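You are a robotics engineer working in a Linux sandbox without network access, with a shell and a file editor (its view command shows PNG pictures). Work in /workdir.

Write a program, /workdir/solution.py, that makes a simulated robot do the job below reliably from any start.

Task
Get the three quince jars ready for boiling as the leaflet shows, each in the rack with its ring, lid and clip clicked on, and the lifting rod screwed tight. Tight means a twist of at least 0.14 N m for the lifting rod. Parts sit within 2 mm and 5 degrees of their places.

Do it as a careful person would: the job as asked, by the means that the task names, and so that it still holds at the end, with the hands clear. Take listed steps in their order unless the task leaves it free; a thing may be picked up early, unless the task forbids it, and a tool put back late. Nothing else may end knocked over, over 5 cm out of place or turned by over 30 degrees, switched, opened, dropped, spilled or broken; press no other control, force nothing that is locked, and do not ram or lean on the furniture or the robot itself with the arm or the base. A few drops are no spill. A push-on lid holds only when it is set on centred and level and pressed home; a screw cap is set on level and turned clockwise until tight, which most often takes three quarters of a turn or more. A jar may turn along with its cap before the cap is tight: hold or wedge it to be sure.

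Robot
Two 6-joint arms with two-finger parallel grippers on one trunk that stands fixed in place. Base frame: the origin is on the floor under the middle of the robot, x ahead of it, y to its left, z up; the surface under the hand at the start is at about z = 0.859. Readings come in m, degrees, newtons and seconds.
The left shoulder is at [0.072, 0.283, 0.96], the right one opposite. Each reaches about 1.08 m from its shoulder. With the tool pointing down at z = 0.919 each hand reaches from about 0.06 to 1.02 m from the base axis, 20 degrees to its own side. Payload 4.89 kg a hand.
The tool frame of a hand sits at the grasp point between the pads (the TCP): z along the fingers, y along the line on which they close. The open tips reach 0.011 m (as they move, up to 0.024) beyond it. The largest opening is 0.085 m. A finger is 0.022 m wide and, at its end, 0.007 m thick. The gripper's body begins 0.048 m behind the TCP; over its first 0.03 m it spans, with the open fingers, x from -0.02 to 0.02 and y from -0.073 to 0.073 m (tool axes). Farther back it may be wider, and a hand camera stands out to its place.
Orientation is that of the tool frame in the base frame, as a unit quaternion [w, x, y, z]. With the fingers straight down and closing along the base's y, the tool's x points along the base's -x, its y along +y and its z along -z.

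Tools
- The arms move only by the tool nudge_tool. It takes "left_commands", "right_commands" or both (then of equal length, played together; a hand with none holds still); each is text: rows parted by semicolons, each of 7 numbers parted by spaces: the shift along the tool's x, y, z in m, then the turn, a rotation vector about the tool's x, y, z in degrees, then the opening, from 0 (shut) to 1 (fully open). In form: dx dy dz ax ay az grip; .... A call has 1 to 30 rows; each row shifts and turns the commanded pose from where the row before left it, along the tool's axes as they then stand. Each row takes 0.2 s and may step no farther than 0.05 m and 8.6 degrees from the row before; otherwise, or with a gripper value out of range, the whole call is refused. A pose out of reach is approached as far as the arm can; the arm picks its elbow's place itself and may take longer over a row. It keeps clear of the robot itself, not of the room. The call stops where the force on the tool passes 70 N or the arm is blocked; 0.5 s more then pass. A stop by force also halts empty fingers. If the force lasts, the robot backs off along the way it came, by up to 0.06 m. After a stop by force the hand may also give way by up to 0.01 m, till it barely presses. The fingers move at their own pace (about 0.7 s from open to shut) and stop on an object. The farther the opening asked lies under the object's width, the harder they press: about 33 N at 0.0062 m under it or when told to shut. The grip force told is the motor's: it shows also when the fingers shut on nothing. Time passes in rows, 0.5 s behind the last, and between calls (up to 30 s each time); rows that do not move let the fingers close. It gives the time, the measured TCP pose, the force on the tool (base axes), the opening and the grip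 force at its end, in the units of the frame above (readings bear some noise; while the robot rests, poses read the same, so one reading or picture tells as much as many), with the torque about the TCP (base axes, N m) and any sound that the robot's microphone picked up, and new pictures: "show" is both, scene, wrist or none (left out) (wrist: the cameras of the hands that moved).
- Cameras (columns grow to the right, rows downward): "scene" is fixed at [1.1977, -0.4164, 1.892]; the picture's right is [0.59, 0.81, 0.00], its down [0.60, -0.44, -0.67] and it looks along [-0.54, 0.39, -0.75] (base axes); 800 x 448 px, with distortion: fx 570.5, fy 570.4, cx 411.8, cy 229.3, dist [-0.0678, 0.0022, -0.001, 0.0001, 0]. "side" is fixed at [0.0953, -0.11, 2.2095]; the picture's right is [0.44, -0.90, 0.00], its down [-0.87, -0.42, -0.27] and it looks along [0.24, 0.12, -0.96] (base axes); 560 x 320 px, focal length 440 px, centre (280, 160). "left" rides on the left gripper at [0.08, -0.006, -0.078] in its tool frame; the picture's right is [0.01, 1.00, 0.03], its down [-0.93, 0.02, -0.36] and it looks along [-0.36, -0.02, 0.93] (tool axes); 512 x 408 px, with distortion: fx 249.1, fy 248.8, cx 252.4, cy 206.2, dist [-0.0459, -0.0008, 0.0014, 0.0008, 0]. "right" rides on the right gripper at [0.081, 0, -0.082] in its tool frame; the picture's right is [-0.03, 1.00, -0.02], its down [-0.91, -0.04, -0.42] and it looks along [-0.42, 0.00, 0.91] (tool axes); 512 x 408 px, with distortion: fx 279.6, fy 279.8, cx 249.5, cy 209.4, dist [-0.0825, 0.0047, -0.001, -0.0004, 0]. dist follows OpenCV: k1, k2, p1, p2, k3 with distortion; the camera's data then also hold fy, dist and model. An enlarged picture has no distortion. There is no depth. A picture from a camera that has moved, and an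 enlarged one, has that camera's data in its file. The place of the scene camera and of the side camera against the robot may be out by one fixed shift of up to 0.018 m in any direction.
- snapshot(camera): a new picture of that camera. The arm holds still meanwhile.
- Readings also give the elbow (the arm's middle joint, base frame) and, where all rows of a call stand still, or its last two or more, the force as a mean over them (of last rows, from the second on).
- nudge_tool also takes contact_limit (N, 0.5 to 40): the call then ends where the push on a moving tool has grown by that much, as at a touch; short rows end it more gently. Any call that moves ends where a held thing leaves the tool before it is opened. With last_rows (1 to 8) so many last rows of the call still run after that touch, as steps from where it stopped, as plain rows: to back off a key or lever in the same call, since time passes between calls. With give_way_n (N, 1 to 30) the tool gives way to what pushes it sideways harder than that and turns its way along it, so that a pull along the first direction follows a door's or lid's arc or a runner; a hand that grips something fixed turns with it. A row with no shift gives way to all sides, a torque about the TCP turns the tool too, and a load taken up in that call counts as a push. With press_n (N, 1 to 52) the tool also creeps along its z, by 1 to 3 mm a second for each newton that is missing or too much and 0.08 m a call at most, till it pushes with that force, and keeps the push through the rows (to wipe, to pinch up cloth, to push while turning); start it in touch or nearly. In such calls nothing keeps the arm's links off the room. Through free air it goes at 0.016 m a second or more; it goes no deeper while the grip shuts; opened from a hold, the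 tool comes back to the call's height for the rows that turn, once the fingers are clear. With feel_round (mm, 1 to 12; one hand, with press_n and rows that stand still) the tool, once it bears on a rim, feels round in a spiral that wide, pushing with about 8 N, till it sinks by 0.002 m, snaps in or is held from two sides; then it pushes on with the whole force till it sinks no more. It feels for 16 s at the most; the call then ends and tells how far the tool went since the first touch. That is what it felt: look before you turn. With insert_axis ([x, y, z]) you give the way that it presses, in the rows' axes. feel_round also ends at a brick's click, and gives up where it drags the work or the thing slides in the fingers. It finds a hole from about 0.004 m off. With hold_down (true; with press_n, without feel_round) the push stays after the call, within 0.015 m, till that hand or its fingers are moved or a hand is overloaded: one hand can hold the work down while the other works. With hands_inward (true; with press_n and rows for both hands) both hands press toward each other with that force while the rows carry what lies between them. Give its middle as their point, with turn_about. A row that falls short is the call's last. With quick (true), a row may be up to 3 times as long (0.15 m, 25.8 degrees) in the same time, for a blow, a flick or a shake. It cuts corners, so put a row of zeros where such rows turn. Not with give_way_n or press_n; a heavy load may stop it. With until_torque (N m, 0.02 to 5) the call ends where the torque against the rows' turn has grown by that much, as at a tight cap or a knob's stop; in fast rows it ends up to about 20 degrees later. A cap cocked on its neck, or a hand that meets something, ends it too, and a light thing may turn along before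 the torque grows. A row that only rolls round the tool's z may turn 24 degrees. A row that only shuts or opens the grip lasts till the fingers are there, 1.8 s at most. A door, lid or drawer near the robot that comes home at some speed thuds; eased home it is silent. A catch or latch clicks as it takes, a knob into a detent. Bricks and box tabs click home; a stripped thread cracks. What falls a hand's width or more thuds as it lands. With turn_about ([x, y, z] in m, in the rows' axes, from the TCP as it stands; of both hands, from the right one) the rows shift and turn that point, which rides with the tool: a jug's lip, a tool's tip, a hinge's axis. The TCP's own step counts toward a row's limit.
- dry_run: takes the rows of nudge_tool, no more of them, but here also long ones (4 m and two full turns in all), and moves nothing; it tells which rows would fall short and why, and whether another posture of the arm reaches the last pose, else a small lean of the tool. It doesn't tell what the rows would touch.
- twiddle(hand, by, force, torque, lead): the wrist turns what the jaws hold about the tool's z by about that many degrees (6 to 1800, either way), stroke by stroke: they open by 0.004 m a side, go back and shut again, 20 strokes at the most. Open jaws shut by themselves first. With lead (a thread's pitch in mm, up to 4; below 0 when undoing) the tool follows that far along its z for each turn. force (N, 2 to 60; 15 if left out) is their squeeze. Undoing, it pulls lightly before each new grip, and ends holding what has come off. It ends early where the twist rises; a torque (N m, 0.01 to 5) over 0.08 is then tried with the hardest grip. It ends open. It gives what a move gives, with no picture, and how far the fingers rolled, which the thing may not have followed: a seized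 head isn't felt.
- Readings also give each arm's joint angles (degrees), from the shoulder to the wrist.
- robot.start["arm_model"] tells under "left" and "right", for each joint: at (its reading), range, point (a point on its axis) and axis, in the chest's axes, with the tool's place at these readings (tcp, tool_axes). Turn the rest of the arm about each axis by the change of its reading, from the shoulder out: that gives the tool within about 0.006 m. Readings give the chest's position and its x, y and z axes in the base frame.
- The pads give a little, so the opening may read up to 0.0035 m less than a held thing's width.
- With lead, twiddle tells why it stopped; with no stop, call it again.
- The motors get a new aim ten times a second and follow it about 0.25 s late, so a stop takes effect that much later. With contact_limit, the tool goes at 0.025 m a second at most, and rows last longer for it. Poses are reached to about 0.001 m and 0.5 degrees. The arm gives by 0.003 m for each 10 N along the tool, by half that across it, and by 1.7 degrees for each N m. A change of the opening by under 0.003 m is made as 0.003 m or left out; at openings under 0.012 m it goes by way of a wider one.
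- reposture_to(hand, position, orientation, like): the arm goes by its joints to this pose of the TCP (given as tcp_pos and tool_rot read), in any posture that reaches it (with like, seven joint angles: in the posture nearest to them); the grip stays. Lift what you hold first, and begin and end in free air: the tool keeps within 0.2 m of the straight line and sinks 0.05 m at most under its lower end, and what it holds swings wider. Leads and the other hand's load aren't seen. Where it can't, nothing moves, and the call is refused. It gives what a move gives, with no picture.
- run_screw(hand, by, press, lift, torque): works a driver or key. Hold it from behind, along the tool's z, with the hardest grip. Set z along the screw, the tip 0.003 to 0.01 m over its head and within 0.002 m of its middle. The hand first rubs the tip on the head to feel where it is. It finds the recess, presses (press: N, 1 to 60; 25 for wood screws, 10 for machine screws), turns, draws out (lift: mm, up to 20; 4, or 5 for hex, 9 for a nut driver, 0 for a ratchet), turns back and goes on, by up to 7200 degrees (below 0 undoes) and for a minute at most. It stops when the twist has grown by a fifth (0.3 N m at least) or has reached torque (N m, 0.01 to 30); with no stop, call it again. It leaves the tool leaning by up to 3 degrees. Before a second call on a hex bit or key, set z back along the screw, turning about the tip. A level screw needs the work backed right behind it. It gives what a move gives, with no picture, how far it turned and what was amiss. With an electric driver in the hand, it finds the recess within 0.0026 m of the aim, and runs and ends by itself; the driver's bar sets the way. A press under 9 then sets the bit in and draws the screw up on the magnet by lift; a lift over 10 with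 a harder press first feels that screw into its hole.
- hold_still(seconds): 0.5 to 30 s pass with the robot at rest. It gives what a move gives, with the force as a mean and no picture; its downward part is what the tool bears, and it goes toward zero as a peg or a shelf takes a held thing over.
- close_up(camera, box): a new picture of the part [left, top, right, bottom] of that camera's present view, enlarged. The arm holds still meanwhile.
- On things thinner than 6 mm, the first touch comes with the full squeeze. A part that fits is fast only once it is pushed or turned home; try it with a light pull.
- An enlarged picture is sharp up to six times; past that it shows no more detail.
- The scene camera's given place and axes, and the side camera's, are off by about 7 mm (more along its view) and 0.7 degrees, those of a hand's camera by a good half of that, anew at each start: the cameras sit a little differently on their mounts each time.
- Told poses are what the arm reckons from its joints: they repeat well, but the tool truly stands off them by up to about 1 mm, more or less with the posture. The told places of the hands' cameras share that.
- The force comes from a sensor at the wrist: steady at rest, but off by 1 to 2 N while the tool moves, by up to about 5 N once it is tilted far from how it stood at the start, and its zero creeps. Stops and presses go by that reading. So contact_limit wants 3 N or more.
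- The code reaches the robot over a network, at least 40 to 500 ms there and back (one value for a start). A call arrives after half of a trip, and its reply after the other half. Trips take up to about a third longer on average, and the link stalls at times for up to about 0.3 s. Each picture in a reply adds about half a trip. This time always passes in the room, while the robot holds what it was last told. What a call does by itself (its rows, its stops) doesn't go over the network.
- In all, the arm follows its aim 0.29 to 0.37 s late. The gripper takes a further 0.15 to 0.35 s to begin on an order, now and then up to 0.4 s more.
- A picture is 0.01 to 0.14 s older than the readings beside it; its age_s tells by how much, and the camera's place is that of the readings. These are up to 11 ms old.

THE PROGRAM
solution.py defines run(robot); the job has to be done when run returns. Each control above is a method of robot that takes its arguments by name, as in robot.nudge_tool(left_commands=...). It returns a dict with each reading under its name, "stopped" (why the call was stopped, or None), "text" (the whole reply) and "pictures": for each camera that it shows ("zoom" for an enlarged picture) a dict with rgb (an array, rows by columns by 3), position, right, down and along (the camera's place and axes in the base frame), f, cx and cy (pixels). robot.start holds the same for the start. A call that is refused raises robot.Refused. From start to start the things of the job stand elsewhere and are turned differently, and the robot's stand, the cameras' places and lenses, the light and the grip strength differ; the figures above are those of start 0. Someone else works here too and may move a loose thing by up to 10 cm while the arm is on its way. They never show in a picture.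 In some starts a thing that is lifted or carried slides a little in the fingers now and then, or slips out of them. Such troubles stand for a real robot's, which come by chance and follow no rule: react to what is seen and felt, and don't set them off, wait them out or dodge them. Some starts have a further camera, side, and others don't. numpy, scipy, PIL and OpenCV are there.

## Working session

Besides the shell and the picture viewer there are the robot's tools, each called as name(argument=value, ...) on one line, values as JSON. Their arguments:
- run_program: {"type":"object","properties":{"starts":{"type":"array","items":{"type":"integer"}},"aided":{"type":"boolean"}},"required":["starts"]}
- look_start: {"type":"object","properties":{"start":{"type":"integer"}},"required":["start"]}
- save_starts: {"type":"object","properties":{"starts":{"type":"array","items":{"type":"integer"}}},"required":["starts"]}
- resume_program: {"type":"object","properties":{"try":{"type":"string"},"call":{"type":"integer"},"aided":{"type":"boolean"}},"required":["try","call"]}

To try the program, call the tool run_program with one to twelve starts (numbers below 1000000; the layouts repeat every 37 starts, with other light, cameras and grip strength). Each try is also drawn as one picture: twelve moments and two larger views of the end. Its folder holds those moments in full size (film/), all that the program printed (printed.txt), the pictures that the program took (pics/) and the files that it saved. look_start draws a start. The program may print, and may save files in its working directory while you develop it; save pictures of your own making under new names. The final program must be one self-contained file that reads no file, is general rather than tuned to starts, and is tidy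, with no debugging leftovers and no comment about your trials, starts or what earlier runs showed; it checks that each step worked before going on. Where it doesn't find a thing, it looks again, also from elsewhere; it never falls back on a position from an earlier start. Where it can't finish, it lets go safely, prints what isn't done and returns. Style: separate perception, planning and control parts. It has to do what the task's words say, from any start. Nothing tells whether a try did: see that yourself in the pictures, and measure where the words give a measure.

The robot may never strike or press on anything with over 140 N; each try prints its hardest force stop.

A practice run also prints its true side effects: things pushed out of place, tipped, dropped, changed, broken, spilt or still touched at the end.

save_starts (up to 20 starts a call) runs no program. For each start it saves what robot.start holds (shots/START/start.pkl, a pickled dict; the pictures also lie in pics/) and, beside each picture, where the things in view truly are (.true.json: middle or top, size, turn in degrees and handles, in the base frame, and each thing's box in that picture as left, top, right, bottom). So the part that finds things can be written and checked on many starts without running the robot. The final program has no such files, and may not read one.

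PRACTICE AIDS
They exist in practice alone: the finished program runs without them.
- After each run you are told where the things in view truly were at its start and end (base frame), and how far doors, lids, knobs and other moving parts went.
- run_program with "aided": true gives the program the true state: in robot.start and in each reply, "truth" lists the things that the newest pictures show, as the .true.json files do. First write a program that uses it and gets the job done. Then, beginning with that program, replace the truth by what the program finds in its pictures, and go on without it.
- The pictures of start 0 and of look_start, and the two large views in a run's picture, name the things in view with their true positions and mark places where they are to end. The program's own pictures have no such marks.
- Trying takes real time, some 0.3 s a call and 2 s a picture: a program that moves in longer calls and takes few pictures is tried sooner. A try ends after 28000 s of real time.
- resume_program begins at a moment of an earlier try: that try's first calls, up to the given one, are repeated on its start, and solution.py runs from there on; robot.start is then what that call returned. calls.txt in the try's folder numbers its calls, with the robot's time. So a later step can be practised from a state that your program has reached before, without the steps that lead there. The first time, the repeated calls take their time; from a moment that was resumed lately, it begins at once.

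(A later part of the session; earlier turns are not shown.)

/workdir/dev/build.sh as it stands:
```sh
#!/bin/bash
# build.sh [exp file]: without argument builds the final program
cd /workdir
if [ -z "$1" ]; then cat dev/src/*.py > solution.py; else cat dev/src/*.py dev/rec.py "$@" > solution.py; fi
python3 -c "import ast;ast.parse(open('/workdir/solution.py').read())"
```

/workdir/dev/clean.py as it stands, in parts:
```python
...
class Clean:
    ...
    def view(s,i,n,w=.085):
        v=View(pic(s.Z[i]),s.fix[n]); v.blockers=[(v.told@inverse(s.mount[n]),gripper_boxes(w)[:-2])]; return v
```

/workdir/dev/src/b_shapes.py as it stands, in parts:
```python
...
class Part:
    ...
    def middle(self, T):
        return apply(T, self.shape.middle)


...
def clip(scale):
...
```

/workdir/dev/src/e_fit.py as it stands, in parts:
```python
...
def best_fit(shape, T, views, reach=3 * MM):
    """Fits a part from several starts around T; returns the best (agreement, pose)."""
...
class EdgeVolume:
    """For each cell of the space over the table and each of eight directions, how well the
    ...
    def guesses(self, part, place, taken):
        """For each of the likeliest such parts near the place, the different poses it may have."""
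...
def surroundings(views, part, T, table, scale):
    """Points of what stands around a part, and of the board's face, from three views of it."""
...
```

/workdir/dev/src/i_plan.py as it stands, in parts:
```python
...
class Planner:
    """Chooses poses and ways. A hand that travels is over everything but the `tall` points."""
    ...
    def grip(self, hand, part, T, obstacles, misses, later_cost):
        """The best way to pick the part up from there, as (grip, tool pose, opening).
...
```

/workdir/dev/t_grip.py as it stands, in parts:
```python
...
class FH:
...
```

View /workdir/runs/059_start135/film.png

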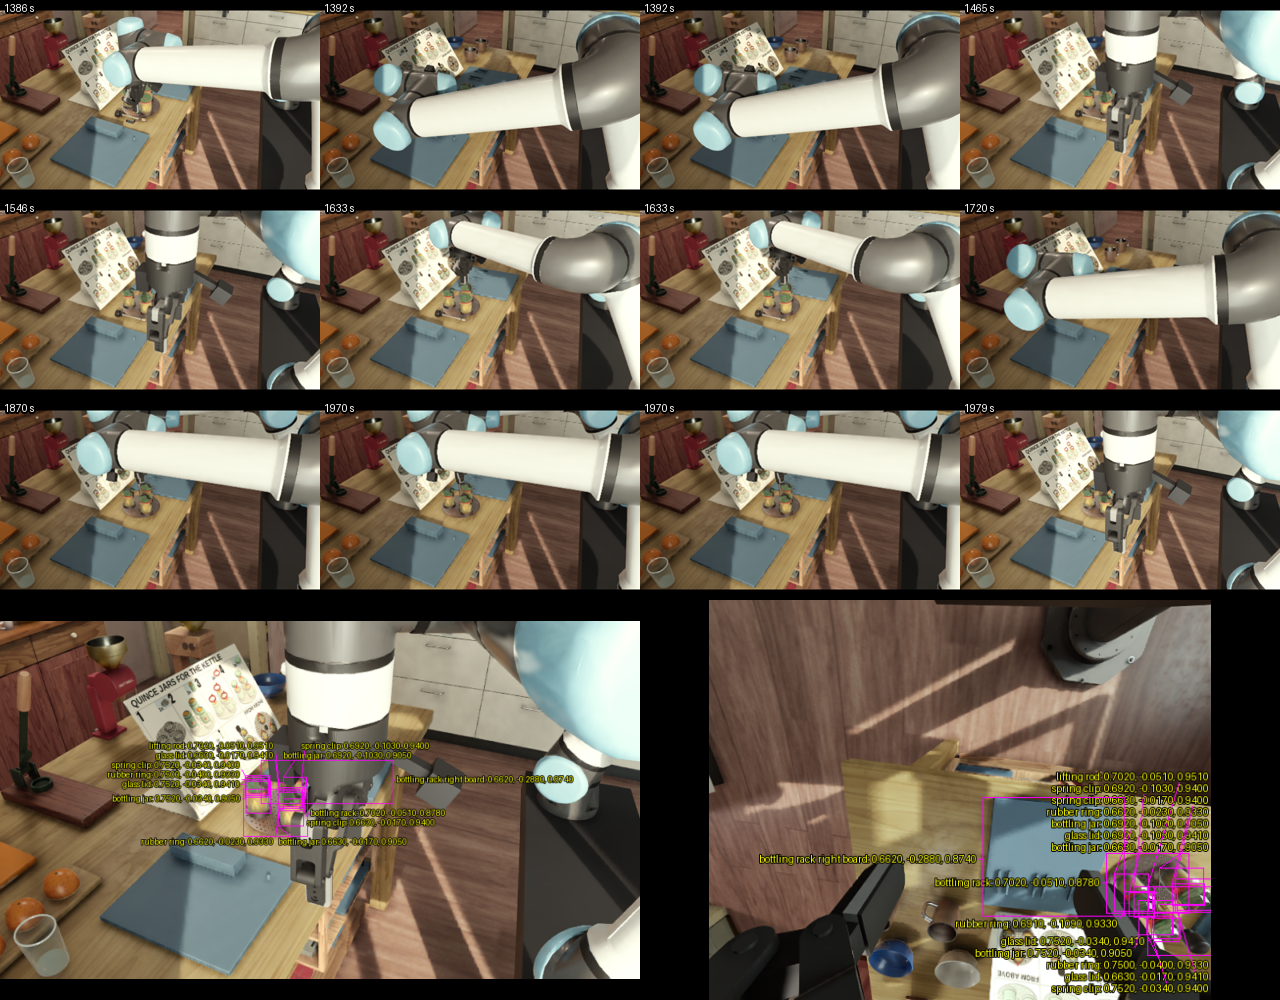

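```bash
cd /workdir; cat dev/t_135.py; cat dev/clean.py; cat dev/t_grip.py
```

```text
import sys; sys.path.insert(0,'/workdir/dev')
from clean import *
C=Clean('054_start135'); part=clip(C.rack.scale); table=C.rack.table
J=np.array([.704,.152,.881])
V=[C.view(i,'left') for i in range(421,426)]
cands=[best_fit(part.shape,pose(R,J-R@part.shape.middle),V) for R in(rot(EZ,-95)@rot(EX,90),rot(EZ,85)@rot(EX,90))]
for s,T in cands: print('true %.2f'%s,part.middle(T),T[:3,2],[round(agreement(part.shape,T,[v]),2) for v in V])
s0,T0=max(cands,key=lambda f:f[0])
vol=EdgeVolume(V[:3],J[:2]-.08,J[:2]+.08,table)
G=vol.guesses(part,J,[]); best=[]
for g in G:
    print('group')
    fits=[best_fit(part.shape,T,V) for T in g]; best.append(max(fits,key=lambda f:f[0])[1])
    for s,T in fits: print('  %.2f'%s,part.middle(T),T[:3,2])
show([overlay(v,part.shape,T0,.06,256) for v in V]+[overlay(v,part.shape,T0,.06,256,col=None) for v in V],5)
"""offline views of a clean run (needs shots/<start>/start.pkl): C=Clean('031_start81'); C.view(i,'left')"""
import sys; sys.path.insert(0,'/workdir/dev')
from util import *
class Clean:
    def __init__(s,run):
        s.run='/workdir/runs/'+run; s.Z=zooms(s.run); st=load(int(run.split('start')[1])); s.mount={}; s.fix={}
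        s.t=[float(l.split()[1]) for l in open(s.run+'/calls.txt') if 'close_up' in l]
        for n in ('left','right'):
            tool=pose(Rotation.from_quat(np.roll(st[n+'_tool_rot'],-1)).as_matrix(),st[n+'_tcp_pos']); s.mount[n]=inverse(tool)@View(st['pictures'][n]).told; s.fix[n]=np.eye(4)
        z=NOMINAL_TABLE+PLATE_HEIGHT
        for n,a in (('left',19),('right',26)):
            s.rack,s.fix[n]=calibrate([s.view(i,n) for i in range(a,a+7)],z); z=s.rack.centre[2]
    def view(s,i,n,w=.085):
        v=View(pic(s.Z[i]),s.fix[n]); v.blockers=[(v.told@inverse(s.mount[n]),gripper_boxes(w)[:-2])]; return v
import sys; sys.path.insert(0,'/workdir/dev')
from util import *
class FH:
    def __init__(s,name,n=0):
        st=load(n); s.name=name; s.arm=Arm(st['arm_model'][name],np.array(st['chest position'])); s.side=1 if name=='left' else -1; s.load=None; s.width=.085
    boxes=Hand.boxes
def setup(run,n=None):
    R=recs(run); S=[r for r in R if r['kind']=='sighting' and (n is None or r['n']<=n)][-1]; st=[r for r in R if r['kind']=='state' and r['n']<=S['n']][-1]
    P=Planner(); P.table=S['table']; P.tall=st['tall']; return S,st,P,part_of(S)
```

```bash
cd /workdir && dev/build.sh && cp solution.py dev/old/solution_060.py && cp -r dev/src dev/old/src060 && awk 'length>110' solution.py | wc -l; grep -nE "truth|dbg|pickle|open\(|LOG" solution.py; python3 -m pyflakes solution.py 2>&1 | head; wc -l solution.py; cat dev/src/i_plan.py
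```

```text
0
python3.13: No module named pyflakes
2084 solution.py
class Setback(Exception):
    """A step could not be planned or did not work. It may be tried again."""


class NoWay(Setback):
    """A hand can't get where it was to go."""


@dataclass
class Load:
    """A part in a hand. T is its pose in the tool frame, and `source` the pose that it lay in."""

    part: Part
    grip: Grip
    T: np.ndarray
    width: float
    source: np.ndarray
    setbacks: int = 0


def crowding(room):
    """The cost of leaving no more room than this."""
    return 6 * np.exp(-room / (3 * MM)) + np.exp(-room / (15 * MM))


class Planner:
    """Chooses poses and ways. A hand that travels is over everything but the `tall` points."""

    TRAVEL_HEIGHT = 0.125
    MARGIN = 0.025

    def __init__(self):
        self.table = NOMINAL_TABLE
        self.tall = np.empty((0, 3))

    def note_tall(self, points):
        """Keeps the points that reach up to travelling height, but for stray ones."""
        points = points[points[:, 2] > self.table + self.TRAVEL_HEIGHT - 0.01]
        points = points[np.unique(np.round(points / 0.008), axis=0, return_index=True)[1]]
        self.tall = points[cKDTree(points).query_ball_point(points, 0.03, return_length=True) >= 7]

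    def forget_tall(self, points):
        self.tall = self.tall[cKDTree(points).query(self.tall)[0] > 0.03]

    def headroom(self, hand, T):
        return apply(T, box_cloud(hand.boxes))[:, 2].min() - self.table - self.TRAVEL_HEIGHT

    def raised(self, hand, T, way=EZ):
        """The pose, moved that way as far as is needed to be at travelling height."""
        return shifted(T, way / way[2] * max(-self.headroom(hand, T), 0))

    def room(self, hand, T):
        """How far a hand and its arm are from tall things and from the other arm."""
        other = hand.other
        arms = norm(hand.arm.spine(T)[:, None] - other.arm.spine(other.aim)).min() - Arm.THICKNESS
        points = np.vstack([self.tall, apply(other.aim, box_cloud(other.boxes))])
        return min(clearance(T, hand.boxes, points), arms)

    def free(self, hand, T):
        return hand.arm.reaches(T) and self.room(hand, T) > self.MARGIN

    def route(self, hand, goal):
        """Poses that lead up, across and to the goal, by a detour where there is need."""
        def leg(a, b):
            way = [self.raised(hand, T) for T in hand.arm.between(a, b)]
            return way if all(self.room(hand, T) > wanted for T in way) else None

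        start, end = (self.raised(hand, T) for T in (hand.aim, goal))
        offsets = sorted(itertools.product((0, -0.06, -0.14), (0, 0.1 * hand.side, -0.06 * hand.side),
                                           (0, 0.06, 0.2)), key=norm)
        for margin in (self.MARGIN, self.MARGIN / 2):
            wanted = min(margin, self.room(hand, start), self.room(hand, end)) - 5 * MM
            if way := leg(start, end):
                return [start, *way, goal]
            outs, ins = ([T for T in (shifted(stop, offset) for offset in offsets)
                          if hand.arm.reaches(T) and leg(stop, T)] for stop in (start, end))
            for (_, a), (_, b) in sorted(itertools.product(enumerate(outs), enumerate(ins)),
                                         key=lambda pair: pair[0][0] + pair[1][0]):
                if way := leg(a, b):
                    return [start, a, *way, end, goal]
        raise NoWay(f"the {hand.name} hand has no free way")

    def vantage(self, hand, poses, point):
        """The poses, swung together about the point and lifted till all are free, or none."""
        hinge = np.cross(EZ, hand.arm.base - point)
        changes = itertools.product(range(0, 31, 5), np.arange(0, 0.19, 0.03))
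        for lean, lift in sorted(changes, key=lambda change: change[0] / 200 + change[1]):
            moved = [self.raised(hand, shifted(turned(T, rot(hinge, lean), point), EZ * lift)) for T in poses]
            if all(self.free(hand, T) for T in moved):
                return moved
        return []

    def side_view(self, hand, point, headings, slant, nearest, obstacles):
        """A list of at most one pose that looks down at the point at a slant, from the first of
        the headings that has a clear line of sight, else from the first that is in reach."""
        lean = slant - angle_between(hand.mount[:3, 2], EZ)

        def blocked(towards):
            along = (obstacles - point) @ rot(EZ, towards) @ rot(EY, slant)
            return ((along[:, 2] > 0.02) & (norm(along[:, :2]) < 0.015)).sum() > 3

        headings = sorted(headings, key=blocked)
        for steeper, farther, towards in itertools.product((0, 15), (0, 0.04, 0.09), headings):
            R = rot(EZ, towards + 180) @ rot(EY, steeper - lean) @ DOWN
            T = hand.viewpoint(point, R, nearest + farther)
            T = self.raised(hand, T, -(T @ hand.mount)[:3, 2])
            if self.free(hand, T):
                return [T]
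        return []

    def grip(self, hand, part, T, obstacles, misses, later_cost):
        """The best way to pick the part up from there, as (grip, tool pose, opening).
        Each entry of `misses` lists the points at which the finger tips were in a try that failed.
        `later_cost` tells how awkward a grip will be for fitting the part."""
        options = []
        for grip in part.grips:
            goal = T @ grip.T
            lean = angle_between(goal[:3, 2], -EZ)
            if lean < (15 if part.thin and grip.placing else 5):
                goal = turned(goal, rot(np.cross(EZ, goal[:3, 2]), lean),
                              apply(goal, EZ * tip_reach(grip.width)))
            if lean < 52 and hand.arm.reaches(goal) and hand.arm.reaches(backed(goal, 0.11)):
                cost = grip.cost + lean / 30 + abs(hand.arm.roll(goal)) / 300
                options += [(cost + rank / 2, grip, goal, grip.width + 2 * gap)
                            for rank, gap in enumerate(grip.gaps)]
        least, best = crowding(-4 * MM) + 10 * len(misses), None
        for cost, grip, goal, opening in sorted(options, key=lambda option: option[0]):
            if cost >= least:
                break
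            boxes = np.vstack([gripper_boxes(grip.width)[:2], gripper_boxes(opening)])
            lifted = shifted(goal, EZ * 4 * MM)
            cost += crowding(min(clearance(lifted, boxes, obstacles, 0.02),
                                 clearance(goal, boxes, self.tall) - 0.012,
                                 apply(lifted, box_cloud(boxes))[:, 2].min() - self.table))
            cost += 10 * sum((distances(boxes, apply(inverse(goal), tips)) < MM).mean() for tips in misses)
            if cost < least:
                cost += later_cost(grip)
            if cost < least:
                least, best = cost, (grip, goal, opening)
        if best is None:
            raise Setback(f"there is no room to grip the {part.name}")
        return best

    @staticmethod
    def takeovers(load, placing):
        """The grips that are left free for the other hand, as (cost, grip, its pose in the
        holding hand's frame) and the best first."""
        fingers = box_cloud(np.vstack([gripper_boxes(load.width + gap) for gap in (0, 0.016)]))
        options = []
        for grip in load.part.grips:
            X = load.T @ grip.T
            if grip.placing == placing and angle_between(X[:3, 2], EZ) > 50:
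                room = clearance(X, gripper_boxes(grip.width + 2 * grip.gaps[0]), fingers)
                if room > 2 * MM:
                    options.append((grip.cost + crowding(room), grip, X))
        return sorted(options, key=lambda option: option[0])[:12]

    def handover(self, giver, placing, rack):
        """How the other hand takes the load over, with the hands in a V over the giver's side of
        the table. Returns the giver's pose and the other hand's grip."""
        load, taker = giver.load, giver.other
        takeovers = self.takeovers(load, placing)
        layouts = itertools.product((0, -20, 20, -40, 40), (0, -0.06, 0.06, -0.12, -0.18),
                                    (0, -0.06, -0.12, -0.2), (0, 0.1, 0.2))
        options = [(cost + abs(swing) / 60 + 8 * norm(offset), grip, X, swing, offset)
                   for swing, *offset in layouts for cost, grip, X in takeovers]
        for _, grip, X, swing, (x, y, z) in sorted(options, key=lambda option: option[0]):
            R = axes(-EZ, x=direction(swing - 90 * giver.side)) @ axes(EZ + X[:3, 2], x=EZ - X[:3, 2]).T
            T = pose(R, rack.centre + [x, giver.side * (0.2 + y), 0])
            T = shifted(T, EZ * (z + 0.01 - min(self.headroom(giver, T), self.headroom(taker, T @ X))))
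            if all(hand.arm.reaches(P) and abs(hand.arm.roll(P)) < 150
                   and clearance(P, hand.boxes, self.tall) > self.MARGIN
                   for hand, goal in ((giver, T), (taker, T @ X)) for P in (goal, backed(goal, 0.08))):
                return T, grip
        raise Setback(f"there is no way to hand the {load.part.name} over")

    def placing(self, hand, load, seat, obstacles):
        """The turn that this hand would give the load on its seat, as (cost, turn or None).
        Where there is room and reach, it is that of the leaflet."""
        grip = load.grip if load.grip.placing else load.part.grips[0]
        tool = inverse(load.T) if load.grip.placing else grip.T
        boxes = gripper_boxes(grip.width + 2 * grip.gaps[0])
        rise = self.table + self.TRAVEL_HEIGHT - apply(seat, load.part.shape.cloud)[:, 2].min()
        yaws = range(0, 360, 5 if load.part.shape.round else 1)
        least, best = np.inf, None
        for cost, yaw in sorted((1.3 * abs(wrap(yaw, load.part.period)), yaw) for yaw in yaws):
            if cost >= least:
                break
            turn = pose(rot(EZ, yaw))
            goal = seat @ turn @ tool
            roll, above = abs(hand.arm.roll(goal)), shifted(goal, EZ * rise)
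            if roll < 172 and hand.arm.reaches(goal) and hand.arm.reaches(above, 0.996):
                room = min(clearance(goal, boxes, obstacles), clearance(goal, boxes, self.tall) - 0.012)
                cost += crowding(room) + roll / 200 + (0 if hand.arm.reaches(above) else 6)
                if room > 2 * MM and cost < least:
                    least, best = cost, turn
        return least, best
```

```bash
cd /workdir && cat > dev/t_135b.py <<'E'
import sys; sys.path.insert(0,'/workdir/dev')
from clean import *
from t_grip import FH
C=Clean('054_start135'); part=clip(C.rack.scale); table=C.rack.table
J=np.array([.704,.152,.881])
for a in (421,576):
    V=[C.view(i,'left') for i in range(a,a+5)]
    vol=EdgeVolume(V[:3],J[:2]-.08,J[:2]+.08,table)
    for g in vol.guesses(part,J,[]):
        s,T=max([best_fit(part.shape,T,V) for T in g],key=lambda f:f[0])
        print(a,'%.2f lenient %.2f limit %.2f'%(s,s/.88,part.likeness),np.round(part.middle(T),3),np.round(T[:3,2],2))
        if s/.88>part.likeness:
            P=Planner(); P.table=table; h=FH('left',135)
            obs=surroundings(V[:3],part,T,table,C.rack.scale)
            try:
                gr,goal,op=P.grip(h,part,T,obs,[],lambda g:0); print('   grip w',gr.width,'open',op,np.round(goal[:3,3],3),np.round(goal[:3,2],2),np.round(goal[:3,1],2))
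            except Setback as e: print('  ',e)
E
python3 dev/t_135b.py
```

```text
421 0.52 lenient 0.59 limit 0.52 [0.704 0.152 0.881] [-1.    0.09  0.01]
   grip w 0.05874679634409485 open 0.07474679634409484 [0.706 0.152 0.898] [-0. -0. -1.] [ 0.09  1.   -0.  ]
421 0.23 lenient 0.26 limit 0.52 [0.724 0.121 0.893] [-0.34  0.35  0.87]
421 0.37 lenient 0.42 limit 0.52 [0.629 0.106 0.88 ] [-0.53 -0.   -0.85]
576 0.49 lenient 0.56 limit 0.52 [0.704 0.152 0.881] [-1.    0.09  0.03]
   grip w 0.05874679634409485 open 0.07474679634409484 [0.706 0.152 0.898] [-0. -0. -1.] [ 0.09  1.   -0.  ]
576 0.29 lenient 0.33 limit 0.52 [0.667 0.104 0.881] [ 0.5  -0.07 -0.86]
576 0.24 lenient 0.27 limit 0.52 [0.725 0.121 0.892] [-0.29  0.35  0.89]
```

run_program(starts=[145,146,147,148,149,150,151,152,160,164,167,172])

```text
start 145: the program ran to its end; ended at 1893 s after 936 calls; force stops 0; side effects: none; picture: runs/060_start145/film.png
truly, at the start (base frame, m): bottling rack middle [0.549, 0.066, 0.869], turned -94.0 degrees; bottling jar middle [0.594, 0.421, 0.902], turned 95.0 degrees; rubber ring middle [0.56, -0.123, 0.876], turned -14.0 degrees; glass lid middle [0.468, -0.111, 0.873], turned -18.0 degrees; bottling jar middle [0.698, 0.335, 0.895], turned -178.0 degrees; rubber ring middle [0.543, -0.219, 0.876], turned 161.0 degrees; glass lid middle [0.464, -0.206, 0.873], turned -77.0 degrees; bottling jar middle [0.69, 0.255, 0.895], turned 142.0 degrees; rubber ring middle [0.532, -0.308, 0.876], turned 178.0 degrees; glass lid middle [0.355, -0.245, 0.873], turned -95.0 degrees; spring clip middle [0.446, 0.4, 0.872], turned 94.0 degrees; spring clip middle [0.404, 0.338, 0.872], turned 160.0 degrees; spring clip middle [0.38, 0.247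, 0.872], turned 23.0 degrees; lifting rod middle [0.457, 0.467, 0.872], turned -174.0 degrees; hazelnut cup middle [0.638, -0.426, 0.892], turned -125.0 degrees; bottling rack left board middle [0.525, 0.332, 0.875], turned -96.0 degrees
truly, at the end (base frame, m): bottling rack middle [0.549, 0.066, 0.869], turned -94.0 degrees; bottling jar middle [0.604, 0.061, 0.898], turned 61.0 degrees; rubber ring middle [0.609, 0.061, 0.927], turned -4.0 degrees; glass lid middle [0.524, 0.115, 0.935], turned 4.0 degrees; bottling jar middle [0.525, 0.116, 0.898], turned 130.0 degrees; rubber ring middle [0.531, 0.115, 0.927], turned -6.0 degrees; glass lid middle [0.519, 0.021, 0.935], turned -56.0 degrees; bottling jar middle [0.519, 0.021, 0.898], turned 125.0 degrees; rubber ring middle [0.524, 0.02, 0.927], turned -5.0 degrees; glass lid middle [0.603, 0.061, 0.935], turned -87.0 degrees; spring clip middle [0.604, 0.061, 0.935], turned 85.0 degrees; spring clip middle [0.519, 0.021, 0.935], turned 86.0 degrees; spring clip middle [0.525, 0.116, 0.935], turned 86.0 degrees; lifting rod middle [0.549, 0.066, 0.945], turned 109.0 degrees; bottling rack left board middle [0.525, 0.332, 0.875], turned -96.0 degrees; hazelnut cup middle [0.638, -0.426, 0.892], turned -125.0 degrees
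truly, parts that move: nutcracker lever turns from 0 (shut) to 62 (open) degrees: -0 at the start, -0 to -0 on the way, -0 at the end
Trying again: the jar is no longer where it was.
All three jars are closed in the rack, and the lifting rod is tight.

start 146: the program ran to its end; ended at 1932 s after 819 calls; force stops 0; side effects: none; picture: runs/060_start146/film.png
truly, at the start (base frame, m): bottling rack middle [0.635, 0.044, 0.883], turned 157.0 degrees; bottling jar middle [0.712, 0.315, 0.917], turned -65.0 degrees; rubber ring middle [0.673, -0.162, 0.889], turned -4.0 degrees; glass lid middle [0.505, -0.165, 0.887], turned -110.0 degrees; bottling jar middle [0.666, 0.393, 0.917], turned 25.0 degrees; rubber ring middle [0.664, -0.247, 0.889], turned -24.0 degrees; glass lid middle [0.462, -0.243, 0.887], turned -94.0 degrees; bottling jar middle [0.79, 0.348, 0.917], turned 165.0 degrees; rubber ring middle [0.653, -0.33, 0.889], turned 178.0 degrees; glass lid middle [0.531, -0.255, 0.887], turned -24.0 degrees; spring clip middle [0.647, 0.322, 0.886], turned 68.0 degrees; spring clip middle [0.589, 0.381, 0.886], turned 2.0 degrees; spring clip middle [0.733, 0.249, 0.886], turned 26.0 degrees; lifting rod middle [0.555, 0.322, 0.888], turned -171.0 degrees; hazelnut cup middle [0.733, -0.46, 0.906], turned -127.0 degrees; bottling rack right board middle [0.591, -0.238, 0.878], turned -97.0 degrees
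truly, at the end (base frame, m): bottling rack middle [0.635, 0.044, 0.883], turned 157.0 degrees; bottling jar middle [0.614, -0.007, 0.913], turned -89.0 degrees; rubber ring middle [0.688, 0.045, 0.942], turned -114.0 degrees; glass lid middle [0.614, -0.007, 0.95], turned -98.0 degrees; bottling jar middle [0.602, 0.088, 0.913], turned 9.0 degrees; rubber ring middle [0.601, 0.083, 0.942], turned -113.0 degrees; glass lid middle [0.69, 0.051, 0.95], turned -67.0 degrees; bottling jar middle [0.69, 0.05, 0.913], turned 147.0 degrees; rubber ring middle [0.612, -0.012, 0.942], turned -113.0 degrees; glass lid middle [0.603, 0.089, 0.95], turned 8.0 degrees; spring clip middle [0.602, 0.088, 0.95], turned -23.0 degrees; spring clip middle [0.69, 0.05, 0.95], turned -23.0 degrees; spring clip middle [0.614, -0.007, 0.95], turned -23.0 degrees; lifting rod middle [0.635, 0.044, 0.961], turned 146.0 degrees; bottling rack right board middle [0.591, -0.238, 0.878], turned -97.0 degrees; hazelnut cup middle [0.733, -0.46, 0.906], turned -127.0 degrees
Trying again: the jar is no longer where it was.
All three jars are closed in the rack, and the lifting rod is tight.

start 147: the program ran to its end; ended at 1538 s after 819 calls; force stops 0; side effects: none; picture: runs/060_start147/film.png
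truly, at the start (base frame, m): bottling rack middle [0.48, 0.113, 0.865], turned -81.0 degrees; bottling jar middle [0.542, 0.413, 0.898], turned 17.0 degrees; rubber ring middle [0.572, -0.063, 0.872], turned 175.0 degrees; glass lid middle [0.399, -0.01, 0.87], turned -10.0 degrees; bottling jar middle [0.46, 0.522, 0.898], turned 39.0 degrees; rubber ring middle [0.562, -0.155, 0.872], turned -4.0 degrees; glass lid middle [0.462, -0.115, 0.87], turned 106.0 degrees; bottling jar middle [0.685, 0.483, 0.898], turned 47.0 degrees; rubber ring middle [0.557, -0.251, 0.872], turned 175.0 degrees; glass lid middle [0.388, -0.225, 0.87], turned 10.0 degrees; spring clip middle [0.641, 0.339, 0.868], turned -10.0 degrees; spring clip middle [0.528, 0.5, 0.868], turned -107.0 degrees; spring clip middle [0.688, 0.237, 0.87], turned 36.0 degrees; lifting rod middle [0.388, 0.43, 0.869], turned 158.0 degrees; bottling rack right board middle [0.494, -0.151, 0.86], turned -95.0 degrees; bottling rack leaflet middle [0.767, -0.041, 0.983], turned -94.0 degrees
truly, at the end (base frame, m): bottling rack middle [0.48, 0.113, 0.865], turned -81.0 degrees; bottling jar middle [0.535, 0.123, 0.894], turned -14.0 degrees; rubber ring middle [0.466, 0.062, 0.923], turned 8.0 degrees; glass lid middle [0.461, 0.061, 0.931], turned 4.0 degrees; bottling jar middle [0.446, 0.156, 0.894], turned -6.0 degrees; rubber ring middle [0.541, 0.124, 0.923], turned 8.0 degrees; glass lid middle [0.445, 0.156, 0.931], turned 130.0 degrees; bottling jar middle [0.461, 0.061, 0.894], turned -18.0 degrees; rubber ring middle [0.451, 0.157, 0.923], turned 10.0 degrees; glass lid middle [0.535, 0.123, 0.931], turned 14.0 degrees; spring clip middle [0.461, 0.061, 0.931], turned 99.0 degrees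; spring clip middle [0.446, 0.156, 0.931], turned 99.0 degrees; spring clip middle [0.535, 0.123, 0.931], turned 99.0 degrees; lifting rod middle [0.48, 0.113, 0.942], turned -62.0 degrees; bottling rack left board middle [0.543, 0.4, 0.871], turned -105.0 degrees; hazelnut cup middle [0.653, -0.382, 0.888], turned -124.0 degrees
truly, parts that move: fondue fork drawer slides from 0 (shut) to 361 (open) mm: 0 at the start, 0 to 0 on the way, 0 at the end
Trying again: the clip is no longer where it was.
All three jars are closed in the rack, and the lifting rod is tight.

start 148: the program ran to its end; ended at 1840 s after 803 calls; force stops 0; side effects: none; picture: runs/060_start148/film.png
truly, at the start (base frame, m): bottling rack middle [0.544, 0.114, 0.873], turned 170.0 degrees; bottling jar middle [0.539, 0.372, 0.906], turned 119.0 degrees; rubber ring middle [0.608, -0.068, 0.879], turned 179.0 degrees; glass lid middle [0.528, -0.053, 0.877], turned 16.0 degrees; bottling jar middle [0.612, 0.476, 0.906], turned -76.0 degrees; rubber ring middle [0.603, -0.16, 0.879], turned 176.0 degrees; glass lid middle [0.532, -0.145, 0.877], turned 50.0 degrees; bottling jar middle [0.535, 0.295, 0.906], turned -152.0 degrees; rubber ring middle [0.599, -0.252, 0.879], turned -4.0 degrees; glass lid middle [0.419, -0.252, 0.877], turned 151.0 degrees; spring clip middle [0.459, 0.454, 0.876], turned 142.0 degrees; spring clip middle [0.685, 0.492, 0.876], turned 170.0 degrees; spring clip middle [0.524, 0.523, 0.871], turned 177.0 degrees; lifting rod middle [0.46, 0.303, 0.876], turned -115.0 degrees; bottling rack right board middle [0.535, -0.155, 0.868], turned -94.0 degrees; bottling rack left board middle [0.588, 0.383, 0.879], turned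 -85.0 degrees
truly, at the end (base frame, m): bottling rack middle [0.544, 0.114, 0.873], turned 170.0 degrees; bottling jar middle [0.595, 0.133, 0.902], turned 75.0 degrees; rubber ring middle [0.533, 0.054, 0.93], turned -100.0 degrees; glass lid middle [0.594, 0.132, 0.938], turned 27.0 degrees; bottling jar middle [0.502, 0.149, 0.902], turned -106.0 degrees; rubber ring middle [0.5, 0.143, 0.93], turned -101.0 degrees; glass lid middle [0.534, 0.06, 0.938], turned 70.0 degrees; bottling jar middle [0.534, 0.06, 0.902], turned -162.0 degrees; rubber ring middle [0.593, 0.126, 0.93], turned -100.0 degrees; glass lid middle [0.502, 0.149, 0.938], turned -176.0 degrees; spring clip middle [0.502, 0.149, 0.938], turned -9.0 degrees; spring clip middle [0.534, 0.06, 0.938], turned -10.0 degrees; spring clip middle [0.595, 0.133, 0.938], turned -9.0 degrees; lifting rod middle [0.544, 0.114, 0.949], turned -61.0 degrees; bottling rack left board middle [0.588, 0.383, 0.879], turned -85.0 degrees; hazelnut cup middle [0.7, -0.379, 0.896], turned -125.0 degrees
All three jars are closed in the rack, and the lifting rod is tight.

start 149: the program ran to its end; ended at 1787 s after 809 calls; force stops 0; side effects: none; picture: runs/060_start149/film.png
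truly, at the start (base frame, m): bottling rack middle [0.562, -0.021, 0.882], turned 114.0 degrees; bottling jar middle [0.526, 0.245, 0.914], turned -36.0 degrees; rubber ring middle [0.584, -0.201, 0.889], turned 176.0 degrees; glass lid middle [0.384, -0.139, 0.882], turned 103.0 degrees; bottling jar middle [0.689, 0.335, 0.914], turned -114.0 degrees; rubber ring middle [0.57, -0.284, 0.889], turned -9.0 degrees; glass lid middle [0.428, -0.243, 0.886], turned 104.0 degrees; bottling jar middle [0.585, 0.323, 0.914], turned 99.0 degrees; rubber ring middle [0.556, -0.371, 0.889], turned 175.0 degrees; glass lid middle [0.375, -0.367, 0.886], turned -80.0 degrees; spring clip middle [0.427, 0.362, 0.885], turned -28.0 degrees; spring clip middle [0.466, 0.238, 0.885], turned 119.0 degrees; spring clip middle [0.695, 0.213, 0.885], turned -94.0 degrees; lifting rod middle [0.406, 0.178, 0.886], turned 176.0 degrees; bottling rack left board middle [0.554, 0.257, 0.888], turned -93.0 degrees; hazelnut cup middle [0.669, -0.501, 0.906], turned -124.0 degrees
truly, at the end (base frame, m): bottling rack middle [0.561, -0.02, 0.882], turned 113.0 degrees; bottling jar middle [0.568, 0.032, 0.91], turned -77.0 degrees; rubber ring middle [0.509, -0.043, 0.937], turned -158.0 degrees; glass lid middle [0.514, -0.041, 0.945], turned 172.0 degrees; bottling jar middle [0.513, -0.041, 0.91], turned -121.0 degrees; rubber ring middle [0.564, 0.03, 0.937], turned -158.0 degrees; glass lid middle [0.568, 0.032, 0.945], turned 132.0 degrees; bottling jar middle [0.604, -0.052, 0.91], turned 50.0 degrees; rubber ring middle [0.599, -0.054, 0.937], turned -155.0 degrees; glass lid middle [0.604, -0.052, 0.945], turned -42.0 degrees; spring clip middle [0.513, -0.041, 0.945],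 turned 114.0 degrees; spring clip middle [0.604, -0.052, 0.945], turned -67.0 degrees; spring clip middle [0.568, 0.032, 0.945], turned 113.0 degrees; lifting rod middle [0.561, -0.02, 0.955], turned 148.0 degrees; bottling rack right board middle [0.508, -0.277, 0.878], turned -97.0 degrees; bottling rack left board middle [0.554, 0.257, 0.888], turned -93.0 degrees
truly, parts that move: nutcracker lever turns from 0 (shut) to 62 (open) degrees: -0 at the start, -0 to -0 on the way, -0 at the end; fondue fork drawer slides from 0 (shut) to 361 (open) mm: 0 at the start, 0 to 0 on the way, 0 at the end
All three jars are closed in the rack, and the lifting rod is tight.

start 150: the program ran to its end; ended at 2021 s after 852 calls; force stops 0; side effects: none; picture: runs/060_start150/film.png
truly, at the start (base frame, m): bottling rack middle [0.617, 0.106, 0.872], turned -73.0 degrees; bottling jar middle [0.452, 0.427, 0.904], turned -7.0 degrees; rubber ring middle [0.655, -0.073, 0.879], turned -4.0 degrees; glass lid middle [0.532, -0.031, 0.876], turned -16.0 degrees; bottling jar middle [0.588, 0.589, 0.883], turned 17.0 degrees; rubber ring middle [0.662, -0.156, 0.879], turned 175.0 degrees; glass lid middle [0.585, -0.16, 0.876], turned 57.0 degrees; bottling jar middle [0.562, 0.443, 0.904], turned 84.0 degrees; rubber ring middle [0.662, -0.238, 0.879], turned 4.0 degrees; glass lid middle [0.539, -0.236, 0.876], turned 85.0 degrees; spring clip middle [0.726, 0.289, 0.864], turned 60.0 degrees; spring clip middle [0.635, 0.482, 0.875], turned -87.0 degrees; spring clip middle [0.535, 0.338, 0.875], turned -22.0 degrees; lifting rod middle [0.603, 0.249, 0.875], turned -80.0 degrees; bottling rack right board middle [0.596, -0.156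, 0.868], turned -90.0 degrees; bottling rack left board middle [0.57, 0.378, 0.878], turned -77.0 degrees
truly, at the end (base frame, m): bottling rack middle [0.617, 0.106, 0.872], turned -73.0 degrees; bottling jar middle [0.579, 0.142, 0.9], turned -55.0 degrees; rubber ring middle [0.611, 0.056, 0.928], turned 17.0 degrees; glass lid middle [0.668, 0.122, 0.936], turned -18.0 degrees; bottling jar middle [0.606, 0.055, 0.9], turned 54.0 degrees; rubber ring middle [0.584, 0.143, 0.928], turned 19.0 degrees; glass lid middle [0.606, 0.055, 0.936], turned 85.0 degrees; bottling jar middle [0.668, 0.122, 0.9], turned 86.0 degrees; rubber ring middle [0.672, 0.124, 0.928], turned 18.0 degrees; glass lid middle [0.578, 0.142, 0.936], turned 123.0 degrees; spring clip middle [0.668, 0.122, 0.935], turned 107.0 degrees; spring clip middle [0.579, 0.142, 0.935], turned 107.0 degrees; spring clip middle [0.606, 0.055, 0.935], turned 107.0 degrees; lifting rod middle [0.617, 0.106, 0.946], turned 130.0 degrees; bottling rack left board middle [0.57, 0.378, 0.878], turned -77.0 degrees
Trying again: the jar is no longer where it was.
Trying again: the ring slipped out of the fingers.
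Trying again: the clip slipped out of the fingers.
All three jars are closed in the rack, and the lifting rod is tight.

start 151: the program ran to its end; ended at 1857 s after 993 calls; force stops 0; side effects: none; picture: runs/060_start151/film.png
truly, at the start (base frame, m): bottling rack middle [0.63, 0.146, 0.884], turned -24.0 degrees; bottling jar middle [0.574, 0.54, 0.917], turned -27.0 degrees; rubber ring middle [0.757, -0.026, 0.89], turned -179.0 degrees; glass lid middle [0.583, -0.008, 0.888], turned 155.0 degrees; bottling jar middle [0.634, 0.454, 0.917], turned 29.0 degrees; rubber ring middle [0.756, -0.126, 0.89], turned 15.0 degrees; glass lid middle [0.567, -0.145, 0.888], turned 85.0 degrees; bottling jar middle [0.767, 0.454, 0.917], turned 30.0 degrees; rubber ring middle [0.761, -0.21, 0.89], turned 6.0 degrees; glass lid middle [0.668, -0.185, 0.888], turned 71.0 degrees; spring clip middle [0.769, 0.54, 0.887], turned -160.0 degrees; spring clip middle [0.612, 0.319, 0.887], turned 124.0 degrees; spring clip middle [0.826, 0.287, 0.875], turned -69.0 degrees; lifting rod middle [0.527, 0.453, 0.889], turned -150.0 degrees; bottling rack right board middle [0.689, -0.124, 0.879], turned -87.0 degrees; bottling rack left board middle [0.659, 0.431, 0.89], turned -82.0 degrees
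truly, at the end (base frame, m): bottling rack middle [0.63, 0.146, 0.884], turned -24.0 degrees; bottling jar middle [0.663, 0.1, 0.913], turned -45.0 degrees; rubber ring middle [0.579, 0.146, 0.942], turned 65.0 degrees; glass lid middle [0.654, 0.196, 0.951], turned 180.0 degrees; bottling jar middle [0.576, 0.141, 0.913], turned 3.0 degrees; rubber ring middle [0.656, 0.202, 0.942], turned 66.0 degrees; glass lid middle [0.663, 0.1, 0.951], turned 105.0 degrees; bottling jar middle [0.654, 0.196, 0.913], turned 6.0 degrees; rubber ring middle [0.666, 0.105, 0.942], turned 64.0 degrees; glass lid middle [0.577, 0.141, 0.951], turned 126.0 degrees; spring clip middle [0.654, 0.196, 0.95], turned -24.0 degrees; spring clip middle [0.663, 0.1, 0.95], turned -24.0 degrees; spring clip middle [0.576, 0.141, 0.95], turned -24.0 degrees; lifting rod middle [0.63, 0.146, 0.961], turned -170.0 degrees; bottling rack left board middle [0.659, 0.431, 0.89], turned -82.0 degrees
truly, parts that move: fondue fork drawer slides from 0 (shut) to 361 (open) mm: 0 at the start, 0 to 0 on the way, 0 at the end; linen drawer slides from 0 (shut) to 361 (open) mm: 0 at the start, 0 to 0 on the way, 0 at the end
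All three jars are closed in the rack, and the lifting rod is tight.

start 152: the program ran to its end; ended at 1811 s after 799 calls; force stops 0; side effects: none; picture: runs/060_start152/film.png
truly, at the start (base frame, m): bottling rack middle [0.62, -0.051, 0.874], turned -108.0 degrees; bottling jar middle [0.591, 0.307, 0.906], turned -15.0 degrees; rubber ring middle [0.695, -0.248, 0.882], turned 161.0 degrees; glass lid middle [0.614, -0.199, 0.879], turned -144.0 degrees; bottling jar middle [0.669, 0.289, 0.906], turned 50.0 degrees; rubber ring middle [0.692, -0.342, 0.882], turned 11.0 degrees; glass lid middle [0.564, -0.365, 0.879], turned -125.0 degrees; bottling jar middle [0.595, 0.191, 0.906], turned -70.0 degrees; rubber ring middle [0.688, -0.431, 0.882], turned 177.0 degrees; glass lid middle [0.493, -0.421, 0.879], turned 82.0 degrees; spring clip middle [0.724, 0.271, 0.877], turned -100.0 degrees; spring clip middle [0.692, 0.197, 0.877], turned -74.0 degrees; spring clip middle [0.792, 0.237, 0.877], turned -89.0 degrees; lifting rod middle [0.55, 0.134, 0.877], turned 90.0 degrees; bottling rack right board middle [0.626, -0.335, 0.871], turned -93.0 degrees
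truly, at the end (base frame, m): bottling rack middle [0.62, -0.051, 0.874], turned -109.0 degrees; bottling jar middle [0.61, 0.001, 0.902], turned -79.0 degrees; rubber ring middle [0.586, -0.088, 0.929], turned -18.0 degrees; glass lid middle [0.609, 0.0, 0.937], turned -142.0 degrees; bottling jar middle [0.581, -0.086, 0.902], turned 32.0 degrees; rubber ring middle [0.676, -0.07, 0.929], turned -18.0 degrees; glass lid middle [0.67, -0.068, 0.937], turned -118.0 degrees; bottling jar middle [0.671, -0.068, 0.902], turned -83.0 degrees; rubber ring middle [0.615, -0.002, 0.929], turned -18.0 degrees; glass lid middle [0.581, -0.086, 0.937], turned 119.0 degrees; spring clip middle [0.61, 0.001, 0.937], turned 71.0 degrees; spring clip middle [0.671, -0.068, 0.937], turned 71.0 degrees; spring clip middle [0.581, -0.086, 0.937], turned 71.0 degrees; lifting rod middle [0.62, -0.051, 0.948], turned -80.0 degrees; bottling rack right board middle [0.626, -0.335, 0.871], turned -93.0 degrees
Trying again: the jar is no longer where it was.
All three jars are closed in the rack, and the lifting rod is tight.

start 160: the program ran to its end; ended at 1647 s after 811 calls; force stops 0; side effects: none; picture: runs/060_start160/film.png
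truly, at the start (base frame, m): bottling rack middle [0.551, 0.007, 0.88], turned -102.0 degrees; bottling jar middle [0.51, 0.317, 0.912], turned 91.0 degrees; rubber ring middle [0.649, -0.168, 0.885], turned -19.0 degrees; glass lid middle [0.578, -0.218, 0.883], turned 101.0 degrees; bottling jar middle [0.76, 0.318, 0.912], turned -106.0 degrees; rubber ring middle [0.641, -0.267, 0.885], turned 162.0 degrees; glass lid middle [0.458, -0.261, 0.883], turned 156.0 degrees; bottling jar middle [0.676, 0.231, 0.912], turned -75.0 degrees; rubber ring middle [0.64, -0.355, 0.885], turned -2.0 degrees; glass lid middle [0.454, -0.339, 0.883], turned 74.0 degrees; spring clip middle [0.493, 0.23, 0.883], turned 176.0 degrees; spring clip middle [0.769, 0.138, 0.871], turned -156.0 degrees; spring clip middle [0.613, 0.356, 0.883], turned 16.0 degrees; lifting rod middle [0.719, 0.447, 0.877], turned -109.0 degrees; bottling rack right board middle [0.575, -0.26, 0.874], turned -92.0 degrees; bottling rack left board middle [0.617, 0.263, 0.886], turned -101.0 degrees
truly, at the end (base frame, m): bottling rack middle [0.551, 0.007, 0.88], turned -102.0 degrees; bottling jar middle [0.515, -0.034, 0.909], turned 49.0 degrees; rubber ring middle [0.521, -0.035, 0.937], turned -10.0 degrees; glass lid middle [0.515, -0.034, 0.945], turned 129.0 degrees; bottling jar middle [0.605, -0.005, 0.909], turned -133.0 degrees; rubber ring middle [0.611, -0.006, 0.937], turned -10.0 degrees; glass lid middle [0.604, -0.004, 0.945], turned 155.0 degrees; bottling jar middle [0.533, 0.059, 0.909], turned -94.0 degrees; rubber ring middle [0.539, 0.058, 0.937], turned -11.0 degrees; glass lid middle [0.534, 0.058, 0.945], turned 106.0 degrees; spring clip middle [0.515, -0.034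, 0.945], turned 78.0 degrees; spring clip middle [0.605, -0.005, 0.945], turned 78.0 degrees; spring clip middle [0.533, 0.059, 0.945], turned 78.0 degrees; lifting rod middle [0.551, 0.007, 0.956], turned 80.0 degrees; bottling rack right board middle [0.575, -0.26, 0.874], turned -92.0 degrees; bottling rack left board middle [0.617, 0.263, 0.886], turned -101.0 degrees
Trying again: the jar is no longer where it was.
All three jars are closed in the rack, and the lifting rod is tight.

start 164: the program ran to its end; ended at 1495 s after 784 calls; force stops 0; side effects: none; picture: runs/060_start164/film.png
truly, at the start (base frame, m): bottling rack middle [0.645, 0.112, 0.866], turned 105.0 degrees; bottling jar middle [0.613, 0.479, 0.898], turned 29.0 degrees; rubber ring middle [0.765, -0.048, 0.874], turned -177.0 degrees; glass lid middle [0.668, -0.054, 0.871], turned 53.0 degrees; bottling jar middle [0.728, 0.486, 0.898], turned -27.0 degrees; rubber ring middle [0.755, -0.14, 0.874], turned 176.0 degrees; glass lid middle [0.555, -0.107, 0.871], turned 76.0 degrees; bottling jar middle [0.832, 0.437, 0.898], turned 151.0 degrees; rubber ring middle [0.744, -0.233, 0.874], turned 178.0 degrees; glass lid middle [0.617, -0.129, 0.871], turned 173.0 degrees; spring clip middle [0.7, 0.402, 0.869], turned 42.0 degrees; spring clip middle [0.797, 0.274, 0.883], turned -169.0 degrees; spring clip middle [0.612, 0.415, 0.869], turned 175.0 degrees; lifting rod middle [0.614, 0.313, 0.879], turned -7.0 degrees; bottling rack right board middle [0.687, -0.136, 0.862], turned -95.0 degrees; bottling rack left board middle [0.7, 0.398, 0.872], turned -103.0 degrees
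truly, at the end (base frame, m): bottling rack middle [0.645, 0.112, 0.866], turned 105.0 degrees; bottling jar middle [0.593, 0.098, 0.894], turned 14.0 degrees; rubber ring middle [0.587, 0.096, 0.922], turned -165.0 degrees; glass lid middle [0.592, 0.097, 0.93], turned 63.0 degrees; bottling jar middle [0.659, 0.163, 0.894], turned -56.0 degrees; rubber ring middle [0.678, 0.071, 0.922], turned -166.0 degrees; glass lid middle [0.683, 0.074, 0.93], turned 106.0 degrees; bottling jar middle [0.683, 0.073, 0.894], turned 121.0 degrees; rubber ring middle [0.654, 0.161, 0.922], turned -166.0 degrees; glass lid middle [0.659, 0.163, 0.93], turned -167.0 degrees; spring clip middle [0.659, 0.163, 0.93], turned 105.0 degrees; spring clip middle [0.593, 0.098, 0.93], turned 105.0 degrees; spring clip middle [0.683, 0.073, 0.93], turned 105.0 degrees; lifting rod middle [0.645, 0.112, 0.941], turned 159.0 degrees
All three jars are closed in the rack, and the lifting rod is tight.

start 167: the program ran to its end; ended at 1657 s after 802 calls; force stops 0; side effects: none; picture: runs/060_start167/film.png
truly, at the start (base frame, m): bottling rack middle [0.49, -0.056, 0.877], turned 10.0 degrees; bottling jar middle [0.371, 0.286, 0.898], turned -147.0 degrees; rubber ring middle [0.548, -0.227, 0.883], turned 166.0 degrees; glass lid middle [0.433, -0.45, 0.881], turned 27.0 degrees; bottling jar middle [0.524, 0.329, 0.909], turned 126.0 degrees; rubber ring middle [0.535, -0.318, 0.883], turned 175.0 degrees; glass lid middle [0.326, -0.381, 0.881], turned 2.0 degrees; bottling jar middle [0.675, 0.238, 0.909], turned -150.0 degrees; rubber ring middle [0.529, -0.412, 0.883], turned -4.0 degrees; glass lid middle [0.402, -0.31, 0.881], turned 163.0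 degrees; spring clip middle [0.45, 0.199, 0.88], turned 161.0 degrees; spring clip middle [0.571, 0.205, 0.88], turned -29.0 degrees; spring clip middle [0.588, 0.293, 0.88], turned -73.0 degrees; lifting rod middle [0.375, 0.188, 0.88], turned 145.0 degrees; bottling rack right board middle [0.473, -0.314, 0.872], turned -94.0 degrees; hazelnut cup middle [0.648, -0.516, 0.9], turned -123.0 degrees
truly, at the end (base frame, m): bottling rack middle [0.49, -0.056, 0.877], turned 10.0 degrees; bottling jar middle [0.481, -0.003, 0.906], turned 147.0 degrees; rubber ring middle [0.54, -0.069, 0.933], turned 98.0 degrees; glass lid middle [0.481, -0.004, 0.942], turned 87.0 degrees; bottling jar middle [0.54, -0.075, 0.906], turned 95.0 degrees; rubber ring middle [0.448, -0.085, 0.933], turned 98.0 degrees; glass lid middle [0.541, -0.075, 0.942], turned 21.0 degrees; bottling jar middle [0.449, -0.09, 0.906], turned -125.0 degrees; rubber ring middle [0.481, 0.002, 0.933], turned 99.0 degrees; glass lid middle [0.449, -0.09, 0.942], turned -174.0 degrees; spring clip middle [0.481, -0.003, 0.941], turned 10.0 degrees; spring clip middle [0.54, -0.075, 0.941], turned 10.0 degrees; spring clip middle [0.449, -0.09, 0.941], turned 10.0 degrees; lifting rod middle [0.49, -0.056, 0.952], turned -17.0 degrees; bottling rack right board middle [0.473, -0.314, 0.872], turned -94.0 degrees; hazelnut cup middle [0.648, -0.516, 0.9], turned -123.0 degrees
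Trying again: the jar is no longer where it was.
All three jars are closed in the rack, and the lifting rod is tight.

start 172: the program ran to its end; ended at 1734 s after 825 calls; force stops 0; side effects: none; picture: runs/060_start172/film.png
truly, at the start (base frame, m): bottling rack middle [0.702, -0.051, 0.878], turned 169.0 degrees; bottling jar middle [0.537, 0.079, 0.889], turned 161.0 degrees; rubber ring middle [0.727, -0.203, 0.885], turned -178.0 degrees; glass lid middle [0.552, -0.229, 0.882], turned 144.0 degrees; bottling jar middle [0.785, 0.344, 0.909], turned 67.0 degrees; rubber ring middle [0.731, -0.291, 0.885], turned -1.0 degrees; glass lid middle [0.523, -0.339, 0.882], turned -9.0 degrees; bottling jar middle [0.702, 0.341, 0.909], turned 130.0 degrees; rubber ring middle [0.732, -0.377, 0.885], turned -26.0 degrees; glass lid middle [0.616, -0.36, 0.882], turned 42.0 degrees; spring clip middle [0.85, 0.202, 0.881], turned -151.0 degrees; spring clip middle [0.62, 0.17, 0.881], turned -95.0 degrees; spring clip middle [0.702, 0.256, 0.881], turned -169.0 degrees; lifting rod middle [0.711, 0.043, 0.876], turned 4.0 degrees; bottling rack right board middle [0.663, -0.287, 0.874], turned -91.0 degrees; bottling rack left board middle [0.735, 0.233, 0.883], turned -93.0 degrees
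truly, at the end (base frame, m): bottling rack middle [0.702, -0.051, 0.878], turned 169.0 degrees; bottling jar middle [0.663, -0.016, 0.905], turned -119.0 degrees; rubber ring middle [0.662, -0.022, 0.933], turned -100.0 degrees; glass lid middle [0.692, -0.103, 0.941], turned 147.0 degrees; bottling jar middle [0.752, -0.034, 0.905], turned 41.0 degrees; rubber ring middle [0.692, -0.108, 0.933], turned -101.0 degrees; glass lid middle [0.752, -0.033, 0.941], turned 12.0 degrees; bottling jar middle [0.692, -0.103, 0.905], turned 136.0 degrees; rubber ring middle [0.751, -0.039, 0.933], turned -102.0 degrees; glass lid middle [0.663, -0.016, 0.941], turned 82.0 degrees; spring clip middle [0.663, -0.016, 0.94], turned -11.0 degrees; spring clip middle [0.692, -0.103, 0.94], turned -11.0 degrees; spring clip middle [0.752, -0.034, 0.94], turned -11.0 degrees; lifting rod middle [0.702, -0.051, 0.951], turned -176.0 degrees; bottling rack right board middle [0.662, -0.288, 0.874], turned -91.0 degrees
Trying again: the clip slipped out of the fingers.
All three jars are closed in the rack, and the lifting rod is tight.
```

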